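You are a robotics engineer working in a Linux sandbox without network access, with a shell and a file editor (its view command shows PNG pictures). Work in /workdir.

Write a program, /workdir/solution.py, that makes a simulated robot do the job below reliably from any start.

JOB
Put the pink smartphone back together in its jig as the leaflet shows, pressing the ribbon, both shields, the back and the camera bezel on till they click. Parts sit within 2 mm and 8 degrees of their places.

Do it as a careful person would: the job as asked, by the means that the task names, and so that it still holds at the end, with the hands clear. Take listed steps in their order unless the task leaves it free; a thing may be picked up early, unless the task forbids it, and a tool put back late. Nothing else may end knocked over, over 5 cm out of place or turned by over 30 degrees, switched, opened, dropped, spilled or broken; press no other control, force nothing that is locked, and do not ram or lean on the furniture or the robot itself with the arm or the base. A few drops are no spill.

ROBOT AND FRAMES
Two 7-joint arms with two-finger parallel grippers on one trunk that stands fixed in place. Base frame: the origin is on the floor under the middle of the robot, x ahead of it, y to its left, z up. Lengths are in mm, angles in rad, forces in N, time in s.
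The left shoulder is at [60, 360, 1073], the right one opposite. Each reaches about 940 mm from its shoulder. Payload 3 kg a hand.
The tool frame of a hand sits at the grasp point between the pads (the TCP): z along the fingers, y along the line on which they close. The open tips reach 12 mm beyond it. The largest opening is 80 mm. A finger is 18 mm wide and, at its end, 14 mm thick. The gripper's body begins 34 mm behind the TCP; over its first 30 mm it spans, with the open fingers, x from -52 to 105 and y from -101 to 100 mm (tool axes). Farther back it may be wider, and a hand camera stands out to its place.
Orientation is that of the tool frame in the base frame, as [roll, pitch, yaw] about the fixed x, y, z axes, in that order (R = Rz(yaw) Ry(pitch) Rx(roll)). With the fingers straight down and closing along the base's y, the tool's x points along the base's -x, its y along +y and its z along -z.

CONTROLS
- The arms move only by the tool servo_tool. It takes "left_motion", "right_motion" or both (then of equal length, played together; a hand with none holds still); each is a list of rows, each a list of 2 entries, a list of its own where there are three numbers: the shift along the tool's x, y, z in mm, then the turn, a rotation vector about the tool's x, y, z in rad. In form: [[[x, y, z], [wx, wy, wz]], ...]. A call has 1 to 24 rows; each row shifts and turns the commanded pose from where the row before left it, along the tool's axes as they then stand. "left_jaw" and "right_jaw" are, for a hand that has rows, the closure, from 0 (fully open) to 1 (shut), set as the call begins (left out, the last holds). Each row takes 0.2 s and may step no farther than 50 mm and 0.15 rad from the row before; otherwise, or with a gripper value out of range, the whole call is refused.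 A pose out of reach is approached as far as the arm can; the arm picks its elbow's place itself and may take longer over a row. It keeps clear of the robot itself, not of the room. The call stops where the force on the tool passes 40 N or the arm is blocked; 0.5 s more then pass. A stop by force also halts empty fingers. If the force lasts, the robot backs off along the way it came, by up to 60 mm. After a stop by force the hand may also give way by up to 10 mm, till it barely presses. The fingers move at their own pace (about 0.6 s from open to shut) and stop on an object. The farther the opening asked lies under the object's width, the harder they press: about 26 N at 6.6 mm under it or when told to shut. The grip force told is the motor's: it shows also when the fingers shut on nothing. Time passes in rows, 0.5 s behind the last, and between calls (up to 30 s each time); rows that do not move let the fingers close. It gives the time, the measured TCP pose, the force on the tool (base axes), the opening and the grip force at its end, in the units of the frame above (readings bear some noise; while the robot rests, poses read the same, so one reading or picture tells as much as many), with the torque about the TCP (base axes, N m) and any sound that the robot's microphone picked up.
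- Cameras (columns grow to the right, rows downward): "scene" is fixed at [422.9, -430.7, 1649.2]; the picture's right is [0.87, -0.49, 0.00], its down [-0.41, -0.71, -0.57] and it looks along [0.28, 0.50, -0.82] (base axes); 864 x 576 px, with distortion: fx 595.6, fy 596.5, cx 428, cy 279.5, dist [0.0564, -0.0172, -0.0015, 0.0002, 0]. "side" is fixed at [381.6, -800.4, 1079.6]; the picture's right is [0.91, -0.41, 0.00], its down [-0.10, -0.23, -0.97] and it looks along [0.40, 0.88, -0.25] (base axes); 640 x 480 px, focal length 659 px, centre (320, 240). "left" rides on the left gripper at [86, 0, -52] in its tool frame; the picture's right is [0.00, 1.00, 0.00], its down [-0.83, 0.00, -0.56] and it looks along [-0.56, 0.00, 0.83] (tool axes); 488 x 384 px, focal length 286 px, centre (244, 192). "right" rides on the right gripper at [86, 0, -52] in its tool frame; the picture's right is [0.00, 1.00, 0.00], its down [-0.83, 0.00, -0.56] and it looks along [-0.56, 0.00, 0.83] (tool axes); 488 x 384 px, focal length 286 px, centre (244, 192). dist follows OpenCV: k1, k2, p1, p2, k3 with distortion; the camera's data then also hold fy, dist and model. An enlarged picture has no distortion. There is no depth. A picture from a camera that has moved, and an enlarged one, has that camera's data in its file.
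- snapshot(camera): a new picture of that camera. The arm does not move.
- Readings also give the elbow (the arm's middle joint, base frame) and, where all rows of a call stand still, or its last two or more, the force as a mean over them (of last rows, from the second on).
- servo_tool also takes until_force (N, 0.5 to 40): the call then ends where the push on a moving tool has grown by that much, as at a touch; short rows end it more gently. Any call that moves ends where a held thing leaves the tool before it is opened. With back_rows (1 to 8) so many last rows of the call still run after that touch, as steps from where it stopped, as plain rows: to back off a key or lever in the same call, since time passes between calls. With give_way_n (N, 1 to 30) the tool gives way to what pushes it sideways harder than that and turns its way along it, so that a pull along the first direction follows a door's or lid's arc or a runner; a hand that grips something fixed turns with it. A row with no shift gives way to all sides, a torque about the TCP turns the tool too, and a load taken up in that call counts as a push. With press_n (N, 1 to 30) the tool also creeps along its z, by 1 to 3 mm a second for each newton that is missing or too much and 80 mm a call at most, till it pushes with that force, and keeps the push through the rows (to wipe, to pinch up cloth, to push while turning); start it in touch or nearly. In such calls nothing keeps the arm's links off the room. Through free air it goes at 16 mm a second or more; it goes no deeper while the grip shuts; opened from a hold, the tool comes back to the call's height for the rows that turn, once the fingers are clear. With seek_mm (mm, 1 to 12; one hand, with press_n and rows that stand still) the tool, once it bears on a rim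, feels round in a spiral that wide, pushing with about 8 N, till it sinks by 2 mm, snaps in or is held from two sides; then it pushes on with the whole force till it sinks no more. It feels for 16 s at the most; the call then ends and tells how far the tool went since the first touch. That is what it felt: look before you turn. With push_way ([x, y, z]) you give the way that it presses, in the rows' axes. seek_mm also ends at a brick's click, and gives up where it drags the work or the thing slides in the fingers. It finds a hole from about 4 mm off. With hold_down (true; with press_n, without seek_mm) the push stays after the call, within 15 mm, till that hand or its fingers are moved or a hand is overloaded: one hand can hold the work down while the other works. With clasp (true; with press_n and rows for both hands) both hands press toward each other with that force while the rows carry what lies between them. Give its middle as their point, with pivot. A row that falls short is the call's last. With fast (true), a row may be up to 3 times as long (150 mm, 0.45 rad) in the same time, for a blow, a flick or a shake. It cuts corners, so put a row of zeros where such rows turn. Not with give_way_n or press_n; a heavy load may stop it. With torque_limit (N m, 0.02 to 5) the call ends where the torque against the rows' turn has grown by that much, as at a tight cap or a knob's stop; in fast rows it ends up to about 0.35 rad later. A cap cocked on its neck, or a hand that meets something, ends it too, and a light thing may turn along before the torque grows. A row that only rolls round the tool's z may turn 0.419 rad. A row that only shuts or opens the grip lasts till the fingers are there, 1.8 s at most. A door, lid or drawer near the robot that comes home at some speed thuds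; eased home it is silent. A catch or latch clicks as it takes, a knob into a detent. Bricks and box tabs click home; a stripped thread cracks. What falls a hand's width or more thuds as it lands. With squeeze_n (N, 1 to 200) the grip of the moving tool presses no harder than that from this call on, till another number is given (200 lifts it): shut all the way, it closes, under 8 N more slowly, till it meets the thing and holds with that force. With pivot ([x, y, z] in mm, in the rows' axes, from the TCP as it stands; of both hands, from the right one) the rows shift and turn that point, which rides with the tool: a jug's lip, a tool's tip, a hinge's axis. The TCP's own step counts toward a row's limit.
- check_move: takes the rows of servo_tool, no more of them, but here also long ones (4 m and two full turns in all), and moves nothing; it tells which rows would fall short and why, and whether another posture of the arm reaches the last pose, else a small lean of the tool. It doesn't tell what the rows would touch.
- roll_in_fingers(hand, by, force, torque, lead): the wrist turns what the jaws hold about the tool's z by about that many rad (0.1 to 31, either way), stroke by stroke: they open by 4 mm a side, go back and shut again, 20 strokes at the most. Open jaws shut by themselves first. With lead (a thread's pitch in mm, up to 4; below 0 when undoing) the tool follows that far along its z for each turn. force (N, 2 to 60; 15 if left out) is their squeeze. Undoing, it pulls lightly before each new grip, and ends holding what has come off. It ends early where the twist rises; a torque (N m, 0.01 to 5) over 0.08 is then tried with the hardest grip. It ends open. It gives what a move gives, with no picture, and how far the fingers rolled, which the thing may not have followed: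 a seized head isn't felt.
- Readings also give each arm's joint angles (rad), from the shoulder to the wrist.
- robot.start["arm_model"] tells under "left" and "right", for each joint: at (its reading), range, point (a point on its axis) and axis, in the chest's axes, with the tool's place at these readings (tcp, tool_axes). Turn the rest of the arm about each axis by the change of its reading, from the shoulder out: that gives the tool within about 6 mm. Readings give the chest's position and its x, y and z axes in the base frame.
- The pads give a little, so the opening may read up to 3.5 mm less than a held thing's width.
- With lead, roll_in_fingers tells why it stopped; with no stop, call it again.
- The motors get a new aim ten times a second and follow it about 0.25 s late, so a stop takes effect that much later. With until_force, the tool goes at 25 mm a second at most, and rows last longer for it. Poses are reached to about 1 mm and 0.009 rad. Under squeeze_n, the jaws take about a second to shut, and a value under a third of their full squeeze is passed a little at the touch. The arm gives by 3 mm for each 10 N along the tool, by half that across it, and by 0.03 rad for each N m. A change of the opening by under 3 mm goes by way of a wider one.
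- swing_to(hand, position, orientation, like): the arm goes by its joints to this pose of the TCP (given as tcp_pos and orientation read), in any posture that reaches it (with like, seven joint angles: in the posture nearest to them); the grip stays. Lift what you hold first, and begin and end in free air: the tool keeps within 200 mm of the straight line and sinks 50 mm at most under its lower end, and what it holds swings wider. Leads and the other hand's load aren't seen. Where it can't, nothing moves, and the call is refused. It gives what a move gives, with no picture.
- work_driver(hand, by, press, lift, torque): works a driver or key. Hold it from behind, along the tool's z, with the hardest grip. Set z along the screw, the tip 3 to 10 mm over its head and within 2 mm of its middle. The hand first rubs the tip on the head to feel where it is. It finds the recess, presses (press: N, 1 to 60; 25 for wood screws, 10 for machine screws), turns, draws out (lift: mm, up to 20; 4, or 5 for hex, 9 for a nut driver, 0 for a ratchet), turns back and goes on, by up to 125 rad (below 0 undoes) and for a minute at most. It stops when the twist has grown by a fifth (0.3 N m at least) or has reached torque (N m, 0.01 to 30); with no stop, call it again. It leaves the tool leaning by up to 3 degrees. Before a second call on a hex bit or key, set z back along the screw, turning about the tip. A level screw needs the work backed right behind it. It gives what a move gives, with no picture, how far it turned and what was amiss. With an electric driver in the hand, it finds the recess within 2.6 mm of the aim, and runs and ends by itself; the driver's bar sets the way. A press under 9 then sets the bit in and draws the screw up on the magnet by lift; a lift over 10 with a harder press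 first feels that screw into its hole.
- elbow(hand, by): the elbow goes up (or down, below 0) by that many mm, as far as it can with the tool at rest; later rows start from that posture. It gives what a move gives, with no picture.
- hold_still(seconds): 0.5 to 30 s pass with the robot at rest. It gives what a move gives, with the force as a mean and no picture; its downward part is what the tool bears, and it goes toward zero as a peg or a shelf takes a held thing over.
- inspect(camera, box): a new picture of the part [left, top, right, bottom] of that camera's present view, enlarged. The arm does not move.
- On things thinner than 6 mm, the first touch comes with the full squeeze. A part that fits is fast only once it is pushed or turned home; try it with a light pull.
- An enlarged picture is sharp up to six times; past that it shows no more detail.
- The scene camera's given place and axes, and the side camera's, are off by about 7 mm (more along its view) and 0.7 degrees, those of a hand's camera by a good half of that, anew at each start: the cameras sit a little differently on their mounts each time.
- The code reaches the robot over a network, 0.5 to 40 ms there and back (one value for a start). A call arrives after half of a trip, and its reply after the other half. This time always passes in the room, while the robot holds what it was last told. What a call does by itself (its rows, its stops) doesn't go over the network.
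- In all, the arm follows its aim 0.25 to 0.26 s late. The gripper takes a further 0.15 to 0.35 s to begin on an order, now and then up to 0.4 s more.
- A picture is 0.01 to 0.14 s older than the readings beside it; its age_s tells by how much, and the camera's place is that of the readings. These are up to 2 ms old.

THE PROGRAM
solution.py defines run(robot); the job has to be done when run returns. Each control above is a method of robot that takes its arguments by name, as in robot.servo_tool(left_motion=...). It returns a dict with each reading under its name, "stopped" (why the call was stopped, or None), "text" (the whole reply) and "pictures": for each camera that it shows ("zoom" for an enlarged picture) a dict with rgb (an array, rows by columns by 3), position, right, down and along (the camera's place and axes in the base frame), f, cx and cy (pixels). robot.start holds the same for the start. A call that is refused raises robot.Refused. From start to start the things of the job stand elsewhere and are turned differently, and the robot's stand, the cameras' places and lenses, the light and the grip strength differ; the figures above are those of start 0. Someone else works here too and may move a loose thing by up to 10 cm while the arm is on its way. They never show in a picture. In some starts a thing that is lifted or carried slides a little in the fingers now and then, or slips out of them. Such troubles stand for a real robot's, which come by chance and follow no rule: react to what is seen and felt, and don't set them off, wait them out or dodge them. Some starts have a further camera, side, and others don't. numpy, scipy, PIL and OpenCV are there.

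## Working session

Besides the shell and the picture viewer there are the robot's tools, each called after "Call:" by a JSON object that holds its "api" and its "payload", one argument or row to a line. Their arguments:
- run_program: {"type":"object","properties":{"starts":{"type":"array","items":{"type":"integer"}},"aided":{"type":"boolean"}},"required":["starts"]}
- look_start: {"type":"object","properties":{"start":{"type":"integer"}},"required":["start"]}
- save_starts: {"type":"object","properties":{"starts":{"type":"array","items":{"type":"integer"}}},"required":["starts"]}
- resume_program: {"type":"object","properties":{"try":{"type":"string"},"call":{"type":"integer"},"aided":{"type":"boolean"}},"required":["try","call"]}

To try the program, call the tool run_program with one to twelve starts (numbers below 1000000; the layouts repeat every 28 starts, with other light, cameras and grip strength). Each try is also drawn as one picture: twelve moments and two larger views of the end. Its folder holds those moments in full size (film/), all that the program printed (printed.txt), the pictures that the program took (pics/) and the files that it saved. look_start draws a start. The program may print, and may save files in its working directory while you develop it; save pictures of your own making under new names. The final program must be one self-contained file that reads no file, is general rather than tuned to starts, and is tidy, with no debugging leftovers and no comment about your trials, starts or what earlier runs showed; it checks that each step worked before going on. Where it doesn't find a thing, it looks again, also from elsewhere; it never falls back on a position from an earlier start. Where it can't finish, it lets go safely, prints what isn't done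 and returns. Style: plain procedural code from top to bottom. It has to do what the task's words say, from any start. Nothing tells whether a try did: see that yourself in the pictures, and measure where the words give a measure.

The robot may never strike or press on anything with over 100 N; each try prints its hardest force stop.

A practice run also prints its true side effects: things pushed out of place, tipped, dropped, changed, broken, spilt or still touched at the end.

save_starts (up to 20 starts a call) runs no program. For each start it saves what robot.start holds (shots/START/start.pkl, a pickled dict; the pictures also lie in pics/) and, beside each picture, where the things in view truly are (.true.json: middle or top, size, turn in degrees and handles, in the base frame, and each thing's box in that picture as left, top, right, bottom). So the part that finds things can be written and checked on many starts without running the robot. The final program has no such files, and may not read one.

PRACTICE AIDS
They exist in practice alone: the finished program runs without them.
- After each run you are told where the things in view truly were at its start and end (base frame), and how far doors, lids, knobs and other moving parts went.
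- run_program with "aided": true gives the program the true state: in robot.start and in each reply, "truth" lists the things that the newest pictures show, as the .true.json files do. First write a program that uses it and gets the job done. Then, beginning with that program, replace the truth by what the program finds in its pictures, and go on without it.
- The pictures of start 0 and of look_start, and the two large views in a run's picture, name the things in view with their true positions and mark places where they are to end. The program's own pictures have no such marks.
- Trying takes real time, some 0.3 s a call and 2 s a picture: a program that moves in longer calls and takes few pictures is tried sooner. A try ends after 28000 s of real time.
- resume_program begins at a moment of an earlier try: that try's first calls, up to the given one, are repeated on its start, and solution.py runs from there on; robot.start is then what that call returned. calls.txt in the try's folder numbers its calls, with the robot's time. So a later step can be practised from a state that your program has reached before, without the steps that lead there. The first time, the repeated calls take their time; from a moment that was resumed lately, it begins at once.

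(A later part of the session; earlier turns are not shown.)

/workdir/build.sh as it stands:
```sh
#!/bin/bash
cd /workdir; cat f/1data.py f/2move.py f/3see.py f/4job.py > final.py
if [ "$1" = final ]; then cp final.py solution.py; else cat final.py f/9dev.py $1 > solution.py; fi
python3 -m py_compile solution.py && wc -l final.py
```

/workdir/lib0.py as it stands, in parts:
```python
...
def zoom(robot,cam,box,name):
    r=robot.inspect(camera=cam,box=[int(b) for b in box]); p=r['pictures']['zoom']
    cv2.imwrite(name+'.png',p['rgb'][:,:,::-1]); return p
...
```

```bash
cd /workdir && python3 - <<'EOF'
s = open('f/1data.py').read()
if not s.startswith('"""'):
    open('f/1data.py', 'w').write('''"""Put the pink smartphone back together in its jig.

The hand cameras are calibrated on the empty chassis, and the jig is drawn to where both hands reach all of it.
Each part, in the leaflet's order, is then found by its colours, measured by its edges, carried over its place and
let go just above it. It is looked at there, nudged if it lies off, and pressed if it is to click; a part that is
lost on the way is sought and fetched again. At the end the jig is pushed back and the hands stand clear.
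"""
''' + s)
EOF
./build.sh final; cp -r f bak/f_086; cp solution.py bak/solution_086.py; grep -n -i -e 'print(' -e 'open(' -e truth -e pickle -e imwrite -e 'start [0-9]' -e trial -e debug -e TODO solution.py; python3 -m pyflakes solution.py 2>&1 | head; awk 'length > 130' solution.py | wc -l; grep -n '#' solution.py | grep -v -- '-----' | cut -c1-150; python3 - <<'EOF'
import re
s = open('/workdir/solution.py').read()
for n in re.findall(r'^def (\w+)', s, re.M) + re.findall(r'\b([A-Z_]{3,})\b', s):
    if len(re.findall(r'\b' + n + r'\b', s)) < 2: print('used once:', n)
EOF
```

```text
1083 final.py
1035:def lies_open(name):
1044:        loose = next((name for name in now['fitted'][:-1] if lies_open(name) and not seat(robot, now['hand'], name)), None)
1083:    print('Not done: ' + '; '.join(troubles) if troubles else 'The phone is together.')
python3.13: No module named pyflakes
3
15:# A thing's frame has its origin in the middle of its underside (the chassis: of its deck), x towards
16:# the phone's top and z up.
17:# Each part, in the leaflet's order: length, width, height, its place in the chassis' frame, the
18:# height of the fingertips over its underside, and in how many turns it looks the same.
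34:TABLE, POSTS, DECK = 740, 13, 19  # the table's height; over it the boards' posts and the chassis' deck
36:# Outlines from above: x, y, length, width (0: a circle), z of the foot, z of the top, contrast,
37:# corner radius, colour. Contrast is 1 where the inside is darker, -1 where it is lighter, 2 and -2 where
38:# it is more and less red, 0 where it may be anything, and None where the edge isn't used for measuring.
73:# The contrasts of a part's first outlines against its grey pocket, where a dark part's own edge doesn't show.
76:# The hand camera's frame in the tool frame, as built.
81:# How far a fit may go from its guess: mm along x, y, z and rad about them.
86:now = {}  # what is known of the robot and the job; run() fills it
203:        # The joints stick on small steps; a hop frees them.
251:    # The camera's given place is a second reading of the hand. Average the two, less their steady
252:    # difference, of which one part is fixed in the room and one lies along the camera's view.
585:            # A touch at the very end is the jig's plate; one before it is the chassis' rim.
589:                    # Bearing down keeps the chassis from riding up over the jig's stops.
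667:    # Of the turns in which the part looks the same, take the one nearest to the expected yaw.
681:    # An empty pocket can pass for a dark part, but for one that lies inside the chassis.
734:    # Where the other parts stand or stood there are posts, and so there are where this one has fallen off its own.
745:            # A round part touches the pads on a line, which must be well clear of their edge.
801:        # The jaws have squared the part and drawn it to their middle.
902:    # Tie both views to the phone, and leave out what the pocket's rim hides.
912:    e[5] *= any(outline[3] for outline in outlines if outline[6] is not None)  # circles show no turn
920:    # Where the near edge stands high the fingers would slip down the slope, so their slanting ends go over that edge.
942:    # A hard push on the bezel, which is far from the middle, would lever the back off.
969:            # A part that has caught on its pocket's rim can be hard to make out.
used once: INTER_AREA
used once: TM_CCORR
used once: INTER_NEAREST
used once: INTER_LINEAR
used once: BORDER_REPLICATE
```

Call:
{"api": "run_program", "payload": {
  "starts": [157,158,159,160,161,162,163,164,165,166,167,168]
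}}

```text
start 157: the program ran to its end; ended at 804 s after 574 calls; force stops 0; side effects: none; picture: runs/086_start157/film.png
truly, at the start (base frame, mm): blue logic board middle [795.0, 317.0, 754.0], turned -94.0 degrees; green socket board middle [791.0, 254.0, 754.0], turned -94.0 degrees; loudspeaker module middle [787.0, 200.0, 755.0], turned -94.0 degrees; large silver camera middle [734.0, 328.0, 756.0], turned -94.0 degrees; gold wide camera middle [730.0, 270.0, 756.0], turned -94.0 degrees; small black camera middle [726.0, 212.0, 755.0], turned -94.0 degrees; red earpiece middle [678.0, 332.0, 755.0], turned -94.0 degrees; coin motor middle [674.0, 274.0, 755.0], turned -94.0 degrees; silver flat battery middle [820.0, -132.0, 755.0], turned -69.0 degrees; orange ribbon strip middle [834.0, -208.0, 753.0], turned -69.0 degrees; steel upper shield middle [732.0, -165.0, 755.0], turned -69.0 degrees; black lower shield middle [715.0, -240.0, 755.0], turned -69.0 degrees; pink back shell middle [832.0, -298.0, 756.0], turned -69.0 degrees; camera bezel middle [670.0, 216.0, 754.0], turned -94.0 degrees; white sorting board middle [730.0, 270.0, 746.0], turned -94.0 degrees; teal sorting board middle [793.0, -225.0, 748.0], turned -69.0 degrees
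truly, at the end (base frame, mm): blue logic board middle [852.0, 20.0, 758.0], turned -91.0 degrees; green socket board middle [759.0, 31.0, 758.0], turned -91.0 degrees; loudspeaker module middle [760.0, 9.0, 759.0], turned -91.0 degrees; large silver camera middle [872.0, 48.0, 760.0], turned -91.0 degrees; gold wide camera middle [857.0, 49.0, 760.0], turned -91.0 degrees; small black camera middle [874.0, 8.0, 759.0], turned -91.0 degrees; red earpiece middle [875.0, 26.0, 759.0], turned -91.0 degrees; coin motor middle [760.0, 52.0, 759.0], turned -91.0 degrees; silver flat battery middle [803.0, 29.0, 759.0], turned -91.0 degrees; orange ribbon strip middle [802.0, 29.0, 761.0], turned -91.0 degrees; steel upper shield middle [858.0, 20.0, 761.0], turned -91.0 degrees; black lower shield middle [759.0, 29.0, 761.0], turned -91.0 degrees; pink back shell middle [815.0, 28.0, 761.0], turned -91.0 degrees; camera bezel middle [865.0, 49.0, 764.0], turned -92.0 degrees; white sorting board middle [730.0, 270.0, 746.0], turned -94.0 degrees; teal sorting board middle [793.0, -225.0, 748.0], turned -69.0 degrees
The phone is together.

start 158: the program ran to its end; ended at 803 s after 534 calls; force stops 0; side effects: none; picture: runs/086_start158/film.png
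truly, at the start (base frame, mm): blue logic board middle [793.0, 270.0, 754.0], turned -73.0 degrees; green socket board middle [812.0, 209.0, 754.0], turned -73.0 degrees; loudspeaker module middle [827.0, 157.0, 755.0], turned -73.0 degrees; large silver camera middle [732.0, 258.0, 756.0], turned -73.0 degrees; gold wide camera middle [749.0, 202.0, 756.0], turned -73.0 degrees; small black camera middle [765.0, 147.0, 755.0], turned -73.0 degrees; red earpiece middle [679.0, 242.0, 755.0], turned -73.0 degrees; coin motor middle [695.0, 186.0, 755.0], turned -73.0 degrees; silver flat battery middle [801.0, -262.0, 755.0], turned -60.0 degrees; orange ribbon strip middle [826.0, -335.0, 753.0], turned -60.0 degrees; steel upper shield middle [719.0, -309.0, 755.0], turned -60.0 degrees; black lower shield middle [715.0, -385.0, 755.0], turned -60.0 degrees; pink back shell middle [839.0, -425.0, 756.0], turned -60.0 degrees; camera bezel middle [712.0, 131.0, 754.0], turned -73.0 degrees; white sorting board middle [749.0, 202.0, 746.0], turned -73.0 degrees; teal sorting board middle [789.0, -358.0, 748.0], turned -60.0 degrees
truly, at the end (base frame, mm): blue logic board middle [851.0, -31.0, 758.0], turned -90.0 degrees; green socket board middle [759.0, -21.0, 758.0], turned -90.0 degrees; loudspeaker module middle [759.0, -43.0, 759.0], turned -90.0 degrees; large silver camera middle [871.0, -2.0, 760.0], turned -90.0 degrees; gold wide camera middle [856.0, -2.0, 760.0], turned -90.0 degrees; red earpiece middle [874.0, -24.0, 759.0], turned -90.0 degrees; coin motor middle [758.0, 0.0, 759.0], turned -89.0 degrees; silver flat battery middle [802.0, -23.0, 759.0], turned -90.0 degrees; orange ribbon strip middle [802.0, -23.0, 761.0], turned -90.0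 degrees; steel upper shield middle [858.0, -30.0, 761.0], turned -89.0 degrees; black lower shield middle [758.0, -23.0, 761.0], turned -90.0 degrees; pink back shell middle [814.0, -23.0, 761.0], turned -90.0 degrees; camera bezel middle [864.0, -1.0, 764.0], turned -91.0 degrees; white sorting board middle [749.0, 202.0, 746.0], turned -73.0 degrees; teal sorting board middle [789.0, -358.0, 748.0], turned -60.0 degrees
The phone is together.

start 159: the program ran to its end; ended at 625 s after 365 calls; force stops 0; side effects: none; picture: runs/086_start159/film.png
truly, at the start (base frame, mm): blue logic board middle [835.0, 371.0, 754.0], turned -113.0 degrees; green socket board middle [810.0, 312.0, 754.0], turned -113.0 degrees; loudspeaker module middle [789.0, 262.0, 755.0], turned -113.0 degrees; large silver camera middle [781.0, 401.0, 756.0], turned -113.0 degrees; gold wide camera middle [758.0, 347.0, 756.0], turned -113.0 degrees; silver flat battery middle [808.0, -73.0, 755.0], turned -93.0 degrees; orange ribbon strip middle [790.0, -148.0, 753.0], turned -93.0 degrees; steel upper shield middle [715.0, -68.0, 755.0], turned -93.0 degrees; black lower shield middle [669.0, -129.0, 755.0], turned -93.0 degrees; pink back shell middle [751.0, -230.0, 756.0], turned -93.0 degrees; camera bezel middle [683.0, 316.0, 754.0], turned -113.0 degrees; teal sorting board middle [746.0, -148.0, 748.0], turned -93.0 degrees; pink phone chassis middle [765.0, 80.0, 757.0], turned -90.0 degrees; aluminium phone jig middle [765.0, 80.0, 749.0], turned -90.0 degrees
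truly, at the end (base frame, mm): blue logic board middle [801.0, 72.0, 758.0], turned -90.0 degrees; green socket board middle [708.0, 81.0, 758.0], turned -90.0 degrees; loudspeaker module middle [708.0, 59.0, 759.0], turned -90.0 degrees; large silver camera middle [820.0, 101.0, 760.0], turned -90.0 degrees; gold wide camera middle [805.0, 100.0, 760.0], turned -90.0 degrees; small black camera middle [823.0, 60.0, 759.0], turned -90.0 degrees; red earpiece middle [824.0, 79.0, 759.0], turned -90.0 degrees; coin motor middle [708.0, 102.0, 759.0], turned -88.0 degrees; silver flat battery middle [704.0, -16.0, 748.0], turned -94.0 degrees; orange ribbon strip middle [790.0, -148.0, 753.0], turned -93.0 degrees; steel upper shield middle [716.0, -31.0, 752.0], turned 86.0 degrees; black lower shield middle [669.0, -129.0, 755.0], turned -93.0 degrees; pink back shell middle [751.0, -230.0, 756.0], turned -93.0 degrees; camera bezel middle [683.0, 316.0, 754.0], turned -113.0 degrees; white sorting board middle [758.0, 347.0, 746.0], turned -113.0 degrees; teal sorting board middle [746.0, -148.0, 748.0], turned -93.0 degrees
Not done: the battery is not to be found; the battery is not fitted; the ribbon is not fitted; the lower shield is not fitted; the upper shield is not fitted; the back is not fitted; the bezel is not fitted

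start 160: the program ran to its end; ended at 932 s after 677 calls; force stops 0; side effects: none; picture: runs/086_start160/film.png
truly, at the start (base frame, mm): blue logic board middle [817.0, 482.0, 754.0], turned -80.0 degrees; green socket board middle [828.0, 419.0, 754.0], turned -80.0 degrees; loudspeaker module middle [837.0, 366.0, 755.0], turned -80.0 degrees; large silver camera middle [755.0, 477.0, 756.0], turned -80.0 degrees; gold wide camera middle [765.0, 420.0, 756.0], turned -80.0 degrees; red earpiece middle [700.0, 467.0, 755.0], turned -80.0 degrees; silver flat battery middle [786.0, -94.0, 755.0], turned -100.0 degrees; orange ribbon strip middle [759.0, -166.0, 753.0], turned -100.0 degrees; steel upper shield middle [693.0, -77.0, 755.0], turned -100.0 degrees; black lower shield middle [641.0, -133.0, 755.0], turned -100.0 degrees; pink back shell middle [711.0, -243.0, 756.0], turned -100.0 degrees; camera bezel middle [720.0, 353.0, 754.0], turned -80.0 degrees
truly, at the end (base frame, mm): blue logic board middle [799.0, 120.0, 758.0], turned -91.0 degrees; green socket board middle [707.0, 132.0, 758.0], turned -91.0 degrees; loudspeaker module middle [707.0, 109.0, 759.0], turned -91.0 degrees; large silver camera middle [819.0, 148.0, 760.0], turned -91.0 degrees; gold wide camera middle [804.0, 148.0, 760.0], turned -91.0 degrees; red earpiece middle [823.0, 126.0, 759.0], turned -91.0 degrees; silver flat battery middle [750.0, 129.0, 759.0], turned -91.0 degrees; orange ribbon strip middle [750.0, 128.0, 761.0], turned -91.0 degrees; steel upper shield middle [806.0, 120.0, 761.0], turned -91.0 degrees; black lower shield middle [707.0, 129.0, 761.0], turned -91.0 degrees; pink back shell middle [762.0, 128.0, 761.0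], turned -91.0 degrees; camera bezel middle [813.0, 148.0, 764.0], turned -92.0 degrees; teal sorting board middle [715.0, -161.0, 748.0], turned -100.0 degrees; white sorting board middle [765.0, 420.0, 746.0], turned -80.0 degrees; pink phone chassis middle [762.0, 128.0, 757.0], turned -91.0 degrees; aluminium phone jig middle [763.0, 128.0, 749.0], turned -91.0 degrees
The phone is together.

start 161: the program ran to its end; ended at 615 s after 376 calls; force stops 0; side effects: none; picture: runs/086_start161/film.png
truly, at the start (base frame, mm): blue logic board middle [796.0, 315.0, 754.0], turned -100.0 degrees; green socket board middle [784.0, 252.0, 754.0], turned -100.0 degrees; loudspeaker module middle [774.0, 199.0, 755.0], turned -100.0 degrees; large silver camera middle [736.0, 332.0, 756.0], turned -100.0 degrees; gold wide camera middle [725.0, 275.0, 756.0], turned -100.0 degrees; small black camera middle [715.0, 218.0, 755.0], turned -100.0 degrees; red earpiece middle [681.0, 343.0, 755.0], turned -100.0 degrees; coin motor middle [670.0, 285.0, 755.0], turned -100.0 degrees; silver flat battery middle [741.0, -202.0, 755.0], turned -86.0 degrees; orange ribbon strip middle [733.0, -279.0, 753.0], turned -86.0 degrees; steel upper shield middle [647.0, -209.0, 755.0], turned -86.0 degrees; black lower shield middle [610.0, -276.0, 755.0], turned -86.0 degrees; pink back shell middle [705.0, -365.0, 756.0], turned -86.0 degrees; camera bezel middle [660.0, 228.0, 754.0], turned -100.0 degrees; teal sorting board middle [689.0, -284.0, 748.0], turned -86.0 degrees; pink phone chassis middle [765.0, 30.0, 757.0], turned -90.0 degrees
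truly, at the end (base frame, mm): blue logic board middle [804.0, 24.0, 758.0], turned -90.0 degrees; green socket board middle [711.0, 34.0, 758.0], turned -90.0 degrees; loudspeaker module middle [711.0, 12.0, 759.0], turned -90.0 degrees; large silver camera middle [823.0, 53.0, 760.0], turned -90.0 degrees; gold wide camera middle [808.0, 53.0, 760.0], turned -90.0 degrees; small black camera middle [826.0, 12.0, 759.0], turned -90.0 degrees; red earpiece middle [826.0, 31.0, 759.0], turned -90.0 degrees; coin motor middle [711.0, 55.0, 759.0], turned -93.0 degrees; silver flat battery middle [708.0, -54.0, 750.0], turned -155.0 degrees; orange ribbon strip middle [733.0, -279.0, 753.0], turned -86.0 degrees; steel upper shield middle [647.0, -209.0, 755.0], turned -86.0 degrees; black lower shield middle [610.0, -276.0, 755.0], turned -86.0 degrees; pink back shell middle [705.0, -365.0, 756.0], turned -86.0 degrees; camera bezel middle [660.0, 228.0, 754.0], turned -100.0 degrees; teal sorting board middle [689.0, -284.0, 748.0], turned -86.0 degrees; white sorting board middle [725.0, 275.0, 746.0], turned -100.0 degrees
Not done: the battery is not to be found; the battery is not fitted; the ribbon is not fitted; the lower shield is not fitted; the upper shield is not fitted; the back is not fitted; the bezel is not fitted

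start 162: the program ran to its end; ended at 575 s after 415 calls; force stops 0; side effects: none; picture: runs/086_start162/film.png
truly, at the start (base frame, mm): blue logic board middle [841.0, 322.0, 754.0], turned -128.0 degrees; green socket board middle [802.0, 272.0, 754.0], turned -128.0 degrees; loudspeaker module middle [769.0, 229.0, 755.0], turned -128.0 degrees; large silver camera middle [796.0, 365.0, 756.0], turned -128.0 degrees; gold wide camera middle [760.0, 319.0, 756.0], turned -128.0 degrees; red earpiece middle [752.0, 399.0, 755.0], turned -128.0 degrees; coin motor middle [716.0, 353.0, 755.0], turned -128.0 degrees; silver flat battery middle [852.0, -139.0, 755.0], turned -107.0 degrees; orange ribbon strip middle [817.0, -208.0, 753.0], turned -107.0 degrees; steel upper shield middle [763.0, -111.0, 755.0], turned -107.0 degrees; black lower shield middle [704.0, -160.0, 755.0], turned -107.0 degrees; pink back shell middle [759.0, -278.0, 756.0], turned -107.0 degrees; camera bezel middle [681.0, 308.0, 754.0], turned -128.0 degrees; white sorting board middle [760.0, 319.0, 746.0], turned -128.0 degrees; teal sorting board middle [774.0, -196.0, 748.0], turned -107.0 degrees; pink phone chassis middle [765.0, 80.0, 757.0], turned -90.0 degrees
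truly, at the end (base frame, mm): blue logic board middle [802.0, 71.0, 758.0], turned -91.0 degrees; green socket board middle [709.0, 82.0, 758.0], turned -91.0 degrees; loudspeaker module middle [709.0, 60.0, 759.0], turned -91.0 degrees; large silver camera middle [822.0, 99.0, 760.0], turned -91.0 degrees; gold wide camera middle [807.0, 99.0, 760.0], turned -91.0 degrees; small black camera middle [824.0, 59.0, 759.0], turned -91.0 degrees; red earpiece middle [825.0, 77.0, 759.0], turned -91.0 degrees; coin motor middle [710.0, 103.0, 759.0], turned -92.0 degrees; silver flat battery middle [753.0, 80.0, 759.0], turned -91.0 degrees; orange ribbon strip middle [817.0, -207.0, 751.0], turned 73.0 degrees; steel upper shield middle [763.0, -113.0, 755.0], turned -107.0 degrees; black lower shield middle [703.0, -161.0, 755.0], turned -107.0 degrees; pink back shell middle [759.0, -279.0, 756.0], turned -107.0 degrees; camera bezel middle [681.0, 308.0, 754.0], turned -128.0 degrees; white sorting board middle [760.0, 319.0, 746.0], turned -128.0 degrees; teal sorting board middle [773.0, -199.0, 748.0], turned -108.0 degrees
Not done: the ribbon lies out of reach; the ribbon is not fitted; the lower shield is not fitted; the upper shield is not fitted; the back is not fitted; the bezel is not fitted

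start 163: the program ran to its end; ended at 763 s after 527 calls; force stops 0; side effects: none; picture: runs/086_start163/film.png
truly, at the start (base frame, mm): blue logic board middle [807.0, 366.0, 754.0], turned -110.0 degrees; green socket board middle [785.0, 306.0, 754.0], turned -110.0 degrees; loudspeaker module middle [766.0, 256.0, 755.0], turned -110.0 degrees; large silver camera middle [751.0, 393.0, 756.0], turned -110.0 degrees; gold wide camera middle [731.0, 339.0, 756.0], turned -110.0 degrees; small black camera middle [711.0, 285.0, 755.0], turned -110.0 degrees; red earpiece middle [698.0, 413.0, 755.0], turned -110.0 degrees; coin motor middle [678.0, 358.0, 755.0], turned -110.0 degrees; silver flat battery middle [735.0, -130.0, 755.0], turned -70.0 degrees; orange ribbon strip middle [748.0, -206.0, 753.0], turned -70.0 degrees; steel upper shield middle [647.0, -162.0, 755.0], turned -70.0 degrees; black lower shield middle [629.0, -237.0, 755.0], turned -70.0 degrees; pink back shell middle [745.0, -296.0, 756.0], turned -70.0 degrees; camera bezel middle [658.0, 304.0, 754.0], turned -110.0 degrees; white sorting board middle [731.0, 339.0, 746.0], turned -110.0 degrees; teal sorting board middle [707.0, -223.0, 748.0], turned -70.0 degrees
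truly, at the end (base frame, mm): blue logic board middle [802.0, 71.0, 758.0], turned -90.0 degrees; green socket board middle [709.0, 81.0, 758.0], turned -90.0 degrees; loudspeaker module middle [709.0, 59.0, 759.0], turned -90.0 degrees; large silver camera middle [821.0, 99.0, 760.0], turned -90.0 degrees; gold wide camera middle [806.0, 99.0, 760.0], turned -90.0 degrees; small black camera middle [824.0, 59.0, 759.0], turned -90.0 degrees; red earpiece middle [825.0, 78.0, 759.0], turned -90.0 degrees; coin motor middle [709.0, 102.0, 759.0], turned -90.0 degrees; silver flat battery middle [752.0, 79.0, 759.0], turned -90.0 degrees; orange ribbon strip middle [752.0, 79.0, 761.0], turned -90.0 degrees; steel upper shield middle [808.0, 71.0, 761.0], turned -91.0 degrees; black lower shield middle [709.0, 79.0, 761.0], turned -91.0 degrees; pink back shell middle [765.0, 79.0, 761.0], turned -90.0 degrees; camera bezel middle [815.0, 100.0, 764.0], turned -91.0 degrees; white sorting board middle [731.0, 339.0, 746.0], turned -110.0 degrees; teal sorting board middle [707.0, -223.0, 748.0], turned -70.0 degrees
The phone is together.

start 164: the program ran to its end; ended at 724 s after 493 calls; force stops 0; side effects: none; picture: runs/086_start164/film.png
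truly, at the start (base frame, mm): blue logic board middle [819.0, 329.0, 754.0], turned -102.0 degrees; green socket board middle [806.0, 267.0, 754.0], turned -102.0 degrees; loudspeaker module middle [794.0, 214.0, 755.0], turned -102.0 degrees; large silver camera middle [759.0, 348.0, 756.0], turned -102.0 degrees; gold wide camera middle [747.0, 291.0, 756.0], turned -102.0 degrees; small black camera middle [735.0, 235.0, 755.0], turned -102.0 degrees; red earpiece middle [705.0, 360.0, 755.0], turned -102.0 degrees; coin motor middle [693.0, 303.0, 755.0], turned -102.0 degrees; silver flat battery middle [806.0, -239.0, 755.0], turned -84.0 degrees; orange ribbon strip middle [800.0, -316.0, 753.0], turned -84.0 degrees; steel upper shield middle [712.0, -248.0, 755.0], turned -84.0 degrees; black lower shield middle [677.0, -316.0, 755.0], turned -84.0 degrees; pink back shell middle [774.0, -403.0, 756.0], turned -84.0 degrees; camera bezel middle [681.0, 246.0, 754.0], turned -102.0 degrees; white sorting board middle [747.0, 291.0, 746.0], turned -102.0 degrees; teal sorting board middle [756.0, -322.0, 748.0], turned -84.0 degrees
truly, at the end (base frame, mm): blue logic board middle [800.0, -27.0, 758.0], turned -90.0 degrees; green socket board middle [707.0, -18.0, 758.0], turned -90.0 degrees; loudspeaker module middle [707.0, -39.0, 759.0], turned -90.0 degrees; large silver camera middle [820.0, 1.0, 760.0], turned -90.0 degrees; gold wide camera middle [805.0, 1.0, 760.0], turned -90.0 degrees; red earpiece middle [823.0, -20.0, 759.0], turned -90.0 degrees; coin motor middle [707.0, 3.0, 759.0], turned -86.0 degrees; silver flat battery middle [751.0, -19.0, 759.0], turned -90.0 degrees; orange ribbon strip middle [751.0, -19.0, 761.0], turned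 -90.0 degrees; steel upper shield middle [807.0, -27.0, 761.0], turned -90.0 degrees; black lower shield middle [707.0, -19.0, 761.0], turned -90.0 degrees; pink back shell middle [763.0, -19.0, 761.0], turned -90.0 degrees; camera bezel middle [813.0, 2.0, 764.0], turned -90.0 degrees; white sorting board middle [747.0, 291.0, 746.0], turned -102.0 degrees; teal sorting board middle [756.0, -322.0, 748.0], turned -84.0 degrees
The phone is together.

start 165: the program ran to its end; ended at 889 s after 604 calls; force stops 0; side effects: none; picture: runs/086_start165/film.png
truly, at the start (base frame, mm): blue logic board middle [775.0, 361.0, 754.0], turned -61.0 degrees; green socket board middle [806.0, 305.0, 754.0], turned -61.0 degrees; loudspeaker module middle [833.0, 258.0, 755.0], turned -61.0 degrees; large silver camera middle [718.0, 336.0, 756.0], turned -61.0 degrees; gold wide camera middle [746.0, 285.0, 756.0], turned -61.0 degrees; small black camera middle [775.0, 235.0, 755.0], turned -61.0 degrees; red earpiece middle [669.0, 308.0, 755.0], turned -61.0 degrees; coin motor middle [698.0, 258.0, 755.0], turned -61.0 degrees; silver flat battery middle [787.0, -213.0, 755.0], turned -62.0 degrees; orange ribbon strip middle [810.0, -287.0, 753.0], turned -62.0 degrees; steel upper shield middle [704.0, -256.0, 755.0], turned -62.0 degrees; black lower shield middle [697.0, -333.0, 755.0], turned -62.0 degrees; pink back shell middle [819.0, -377.0, 756.0], turned -62.0 degrees; camera bezel middle [726.0, 207.0, 754.0], turned -61.0 degrees; white sorting board middle [746.0, 285.0, 746.0], turned -61.0 degrees; teal sorting board middle [772.0, -309.0, 748.0], turned -62.0 degrees
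truly, at the end (base frame, mm): blue logic board middle [850.0, -30.0, 758.0], turned -90.0 degrees; green socket board middle [757.0, -19.0, 758.0], turned -90.0 degrees; loudspeaker module middle [758.0, -41.0, 759.0], turned -90.0 degrees; large silver camera middle [870.0, -1.0, 760.0], turned -90.0 degrees; gold wide camera middle [855.0, -1.0, 760.0], turned -90.0 degrees; red earpiece middle [873.0, -22.0, 759.0], turned -90.0 degrees; coin motor middle [757.0, 1.0, 759.0], turned -93.0 degrees; silver flat battery middle [801.0, -21.0, 759.0], turned -90.0 degrees; orange ribbon strip middle [801.0, -21.0, 761.0], turned -91.0 degrees; steel upper shield middle [857.0, -29.0, 761.0], turned -90.0 degrees; black lower shield middle [757.0, -21.0, 761.0], turned -91.0 degrees; pink back shell middle [813.0, -21.0, 761.0], turned -90.0 degrees; camera bezel middle [863.0, -1.0, 764.0], turned -91.0 degrees; white sorting board middle [746.0, 285.0, 746.0], turned -61.0 degrees; teal sorting board middle [772.0, -309.0, 748.0], turned -62.0 degrees
The phone is together.

start 166: the program ran to its end; ended at 775 s after 535 calls; force stops 0; side effects: none; picture: runs/086_start166/film.png
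truly, at the start (base frame, mm): blue logic board middle [749.0, 259.0, 754.0], turned -76.0 degrees; green socket board middle [764.0, 197.0, 754.0], turned -76.0 degrees; loudspeaker module middle [777.0, 145.0, 755.0], turned -76.0 degrees; large silver camera middle [687.0, 250.0, 756.0], turned -76.0 degrees; gold wide camera middle [701.0, 194.0, 756.0], turned -76.0 degrees; small black camera middle [715.0, 138.0, 755.0], turned -76.0 degrees; red earpiece middle [633.0, 237.0, 755.0], turned -76.0 degrees; coin motor middle [646.0, 181.0, 755.0], turned -76.0 degrees; silver flat battery middle [842.0, -263.0, 755.0], turned -97.0 degrees; orange ribbon strip middle [819.0, -337.0, 753.0], turned -97.0 degrees; steel upper shield middle [748.0, -252.0, 755.0], turned -97.0 degrees; black lower shield middle [699.0, -310.0, 755.0], turned -97.0 degrees; pink back shell middle [775.0, -416.0, 756.0], turned -97.0 degrees; camera bezel middle [660.0, 124.0, 754.0], turned -76.0 degrees; white sorting board middle [701.0, 194.0, 746.0], turned -76.0 degrees; teal sorting board middle [775.0, -333.0, 748.0], turned -97.0 degrees
truly, at the end (base frame, mm): blue logic board middle [801.0, -78.0, 758.0], turned -90.0 degrees; green socket board middle [708.0, -69.0, 758.0], turned -90.0 degrees; loudspeaker module middle [709.0, -90.0, 759.0], turned -90.0 degrees; large silver camera middle [820.0, -50.0, 760.0], turned -90.0 degrees; gold wide camera middle [805.0, -50.0, 760.0], turned -90.0 degrees; small black camera middle [823.0, -90.0, 759.0], turned -90.0 degrees; red earpiece middle [824.0, -71.0, 759.0], turned -90.0 degrees; coin motor middle [708.0, -48.0, 759.0], turned -88.0 degrees; silver flat battery middle [751.0, -71.0, 759.0], turned -90.0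 degrees; orange ribbon strip middle [751.0, -70.0, 761.0], turned -90.0 degrees; steel upper shield middle [807.0, -78.0, 761.0], turned -90.0 degrees; black lower shield middle [708.0, -70.0, 761.0], turned -90.0 degrees; pink back shell middle [764.0, -70.0, 761.0], turned -90.0 degrees; camera bezel middle [814.0, -49.0, 764.0], turned -91.0 degrees; white sorting board middle [701.0, 194.0, 746.0], turned -76.0 degrees; teal sorting board middle [775.0, -333.0, 748.0], turned -97.0 degrees
The phone is together.

start 167: the program ran to its end; ended at 781 s after 559 calls; force stops 0; side effects: none; picture: runs/086_start167/film.png
truly, at the start (base frame, mm): blue logic board middle [770.0, 482.0, 754.0], turned -51.0 degrees; green socket board middle [811.0, 433.0, 754.0], turned -51.0 degrees; loudspeaker module middle [845.0, 391.0, 755.0], turned -51.0 degrees; large silver camera middle [719.0, 448.0, 756.0], turned -51.0 degrees; gold wide camera middle [755.0, 403.0, 756.0], turned -51.0 degrees; red earpiece middle [675.0, 413.0, 755.0], turned -51.0 degrees; coin motor middle [712.0, 368.0, 755.0], turned -51.0 degrees; silver flat battery middle [774.0, -58.0, 755.0], turned -86.0 degrees; orange ribbon strip middle [765.0, -135.0, 753.0], turned -86.0 degrees; steel upper shield middle [680.0, -64.0, 755.0], turned -86.0 degrees; black lower shield middle [642.0, -131.0, 755.0], turned -86.0 degrees; pink back shell middle [736.0, -221.0, 756.0], turned -86.0 degrees; camera bezel middle [748.0, 323.0, 754.0], turned -51.0 degrees; teal sorting board middle [721.0, -139.0, 748.0], turned -86.0 degrees; white sorting board middle [755.0, 403.0, 746.0], turned -51.0 degrees; pink phone chassis middle [765.0, 80.0, 757.0], turned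 -90.0 degrees
truly, at the end (base frame, mm): blue logic board middle [803.0, 73.0, 758.0], turned -90.0 degrees; green socket board middle [710.0, 82.0, 758.0], turned -89.0 degrees; loudspeaker module middle [710.0, 60.0, 759.0], turned -90.0 degrees; large silver camera middle [822.0, 102.0, 760.0], turned -89.0 degrees; gold wide camera middle [807.0, 102.0, 760.0], turned -90.0 degrees; red earpiece middle [826.0, 80.0, 759.0], turned -90.0 degrees; coin motor middle [710.0, 103.0, 759.0], turned -89.0 degrees; silver flat battery middle [754.0, 80.0, 759.0], turned -90.0 degrees; orange ribbon strip middle [753.0, 81.0, 761.0], turned -90.0 degrees; steel upper shield middle [810.0, 73.0, 761.0], turned -89.0 degrees; black lower shield middle [710.0, 80.0, 761.0], turned -89.0 degrees; pink back shell middle [766.0, 81.0, 761.0], turned -89.0 degrees; camera bezel middle [816.0, 102.0, 764.0], turned -89.0 degrees; white sorting board middle [755.0, 403.0, 746.0], turned -51.0 degrees; teal sorting board middle [721.0, -139.0, 748.0], turned -86.0 degrees
The phone is together.

start 168: the program ran to its end; ended at 821 s after 558 calls; force stops 0; side effects: none; picture: runs/086_start168/film.png
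truly, at the start (base frame, mm): blue logic board middle [818.0, 368.0, 754.0], turned -111.0 degrees; green socket board middle [795.0, 308.0, 754.0], turned -111.0 degrees; loudspeaker module middle [775.0, 258.0, 755.0], turned -111.0 degrees; large silver camera middle [762.0, 396.0, 756.0], turned -111.0 degrees; gold wide camera middle [741.0, 342.0, 756.0], turned -111.0 degrees; small black camera middle [720.0, 288.0, 755.0], turned -111.0 degrees; red earpiece middle [710.0, 417.0, 755.0], turned -111.0 degrees; coin motor middle [689.0, 363.0, 755.0], turned -111.0 degrees; silver flat battery middle [837.0, -162.0, 755.0], turned -64.0 degrees; orange ribbon strip middle [858.0, -237.0, 753.0], turned -64.0 degrees; steel upper shield middle [753.0, -204.0, 755.0], turned -64.0 degrees; black lower shield middle [743.0, -280.0, 755.0], turned -64.0 degrees; pink back shell middle [864.0, -327.0, 756.0], turned -64.0 degrees; camera bezel middle [668.0, 309.0, 754.0], turned -111.0 degrees; white sorting board middle [741.0, 342.0, 746.0], turned -111.0 degrees; teal sorting board middle [819.0, -258.0, 748.0], turned -64.0 degrees
truly, at the end (base frame, mm): blue logic board middle [847.0, 71.0, 758.0], turned -91.0 degrees; green socket board middle [754.0, 82.0, 758.0], turned -91.0 degrees; loudspeaker module middle [754.0, 59.0, 759.0], turned -90.0 degrees; large silver camera middle [867.0, 99.0, 760.0], turned -90.0 degrees; gold wide camera middle [852.0, 99.0, 760.0], turned -90.0 degrees; red earpiece middle [870.0, 78.0, 759.0], turned -90.0 degrees; silver flat battery middle [797.0, 79.0, 759.0], turned -90.0 degrees; orange ribbon strip middle [797.0, 79.0, 761.0], turned -91.0 degrees; steel upper shield middle [853.0, 71.0, 761.0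], turned -91.0 degrees; black lower shield middle [754.0, 80.0, 761.0], turned -91.0 degrees; pink back shell middle [810.0, 79.0, 761.0], turned -91.0 degrees; camera bezel middle [860.0, 99.0, 764.0], turned -92.0 degrees; white sorting board middle [741.0, 342.0, 746.0], turned -111.0 degrees; teal sorting board middle [819.0, -258.0, 748.0], turned -64.0 degrees
The phone is together.
```

```bash
cd /workdir; for s in 159 161 162; do ls runs/086_start$s/pics | grep -c png; ls runs/086_start$s/pics | grep png | tail -42 | tr '\n' ' ' | sed 's/_zoom.png//g'; echo; done; ls runs/086_start159 runs/086_start159/film; cat mont.py
```

```text
123
281 284 289 292 294 299 302 306 311 313 317 320 323 327 332 335 337 339 341 343 347 349 351 353 355 358 360 363 365 367 370 372 374 376 379 381 383 385 387 391 399 407 
120
282 286 288 291 294 299 302 304 320 324 326 331 333 336 341 346 348 350 353 355 357 359 362 364 366 368 370 373 375 380 386 388 390 392 394 396 399 401 403 405 409 418 
109
263 266 269 275 278 281 296 301 303 305 308 316 319 321 324 331 336 338 340 343 353 356 358 364 368 370 379 381 385 388 391 396 399 401 405 410 412 414 417 425 448 457 
runs/086_start159:
calls.txt
film
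film.png
pics
printed.txt
solution.py

runs/086_start159/film:
00_0s.png
01_28s.png
02_55s.png
03_95s.png
04_127s.png
05_162s.png
06_203s.png
07_252s.png
08_314s.png
09_410s.png
10_518s.png
11_625s.png
import cv2,numpy as np,sys,glob,os
# mont.py out cols files...
def M(fs,w,o,size=None):
    a=[cv2.imread(f) for f in fs]
    h,wd=a[0].shape[:2]
    if size: wd,h=size
    b=[]
    for f,i in zip(fs,a):
        i=cv2.resize(i,(wd,h),interpolation=cv2.INTER_AREA); cv2.putText(i,os.path.basename(f)[:-4],(4,14),0,0.5,(0,255,255),1); b.append(i)
    b+= [b[0]*0]*(-len(b)%w)
    cv2.imwrite('/workdir/v/'+o+'.png',np.vstack([np.hstack(b[i:i+w]) for i in range(0,len(b),w)]))
if __name__=='__main__':
    sz=os.environ.get('SZ')
    M(sys.argv[3:],int(sys.argv[2]),sys.argv[1],tuple(map(int,sz.split('x'))) if sz else None)
```

```bash
cd /workdir && cat > pm3.py <<'EOF'
# pm3.py RUN first count [cols] -> montage of the program's pictures, turned upright
import sys, glob, cv2, numpy as np, os
fs = [f for f in sorted(glob.glob(f'runs/{sys.argv[1]}/pics/*zoom.png')) if int(os.path.basename(f)[:3]) >= int(sys.argv[2])][:int(sys.argv[3])]
w = int(sys.argv[4]) if len(sys.argv) > 4 else 5; b = []
for f in fs:
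    i = cv2.resize(cv2.imread(f)[::-1, ::-1], (1465 // w, 1153 // w), interpolation=cv2.INTER_AREA); cv2.putText(i, os.path.basename(f)[:3], (4, 14), 0, .5, (0, 255, 255), 1); b.append(i)
b += [b[0] * 0] * (-len(b) % w)
cv2.imwrite('v/%s.png' % (sys.argv[5] if len(sys.argv) > 5 else 'a'), np.vstack([np.hstack(b[i:i + w]) for i in range(0, len(b), w)]))
EOF
python3 pm3.py 086_start159 327 10 5 a; python3 pm3.py 086_start161 341 15 5 b; python3 pm3.py 086_start162 385 10 5 c
```

```text
(no output)
```

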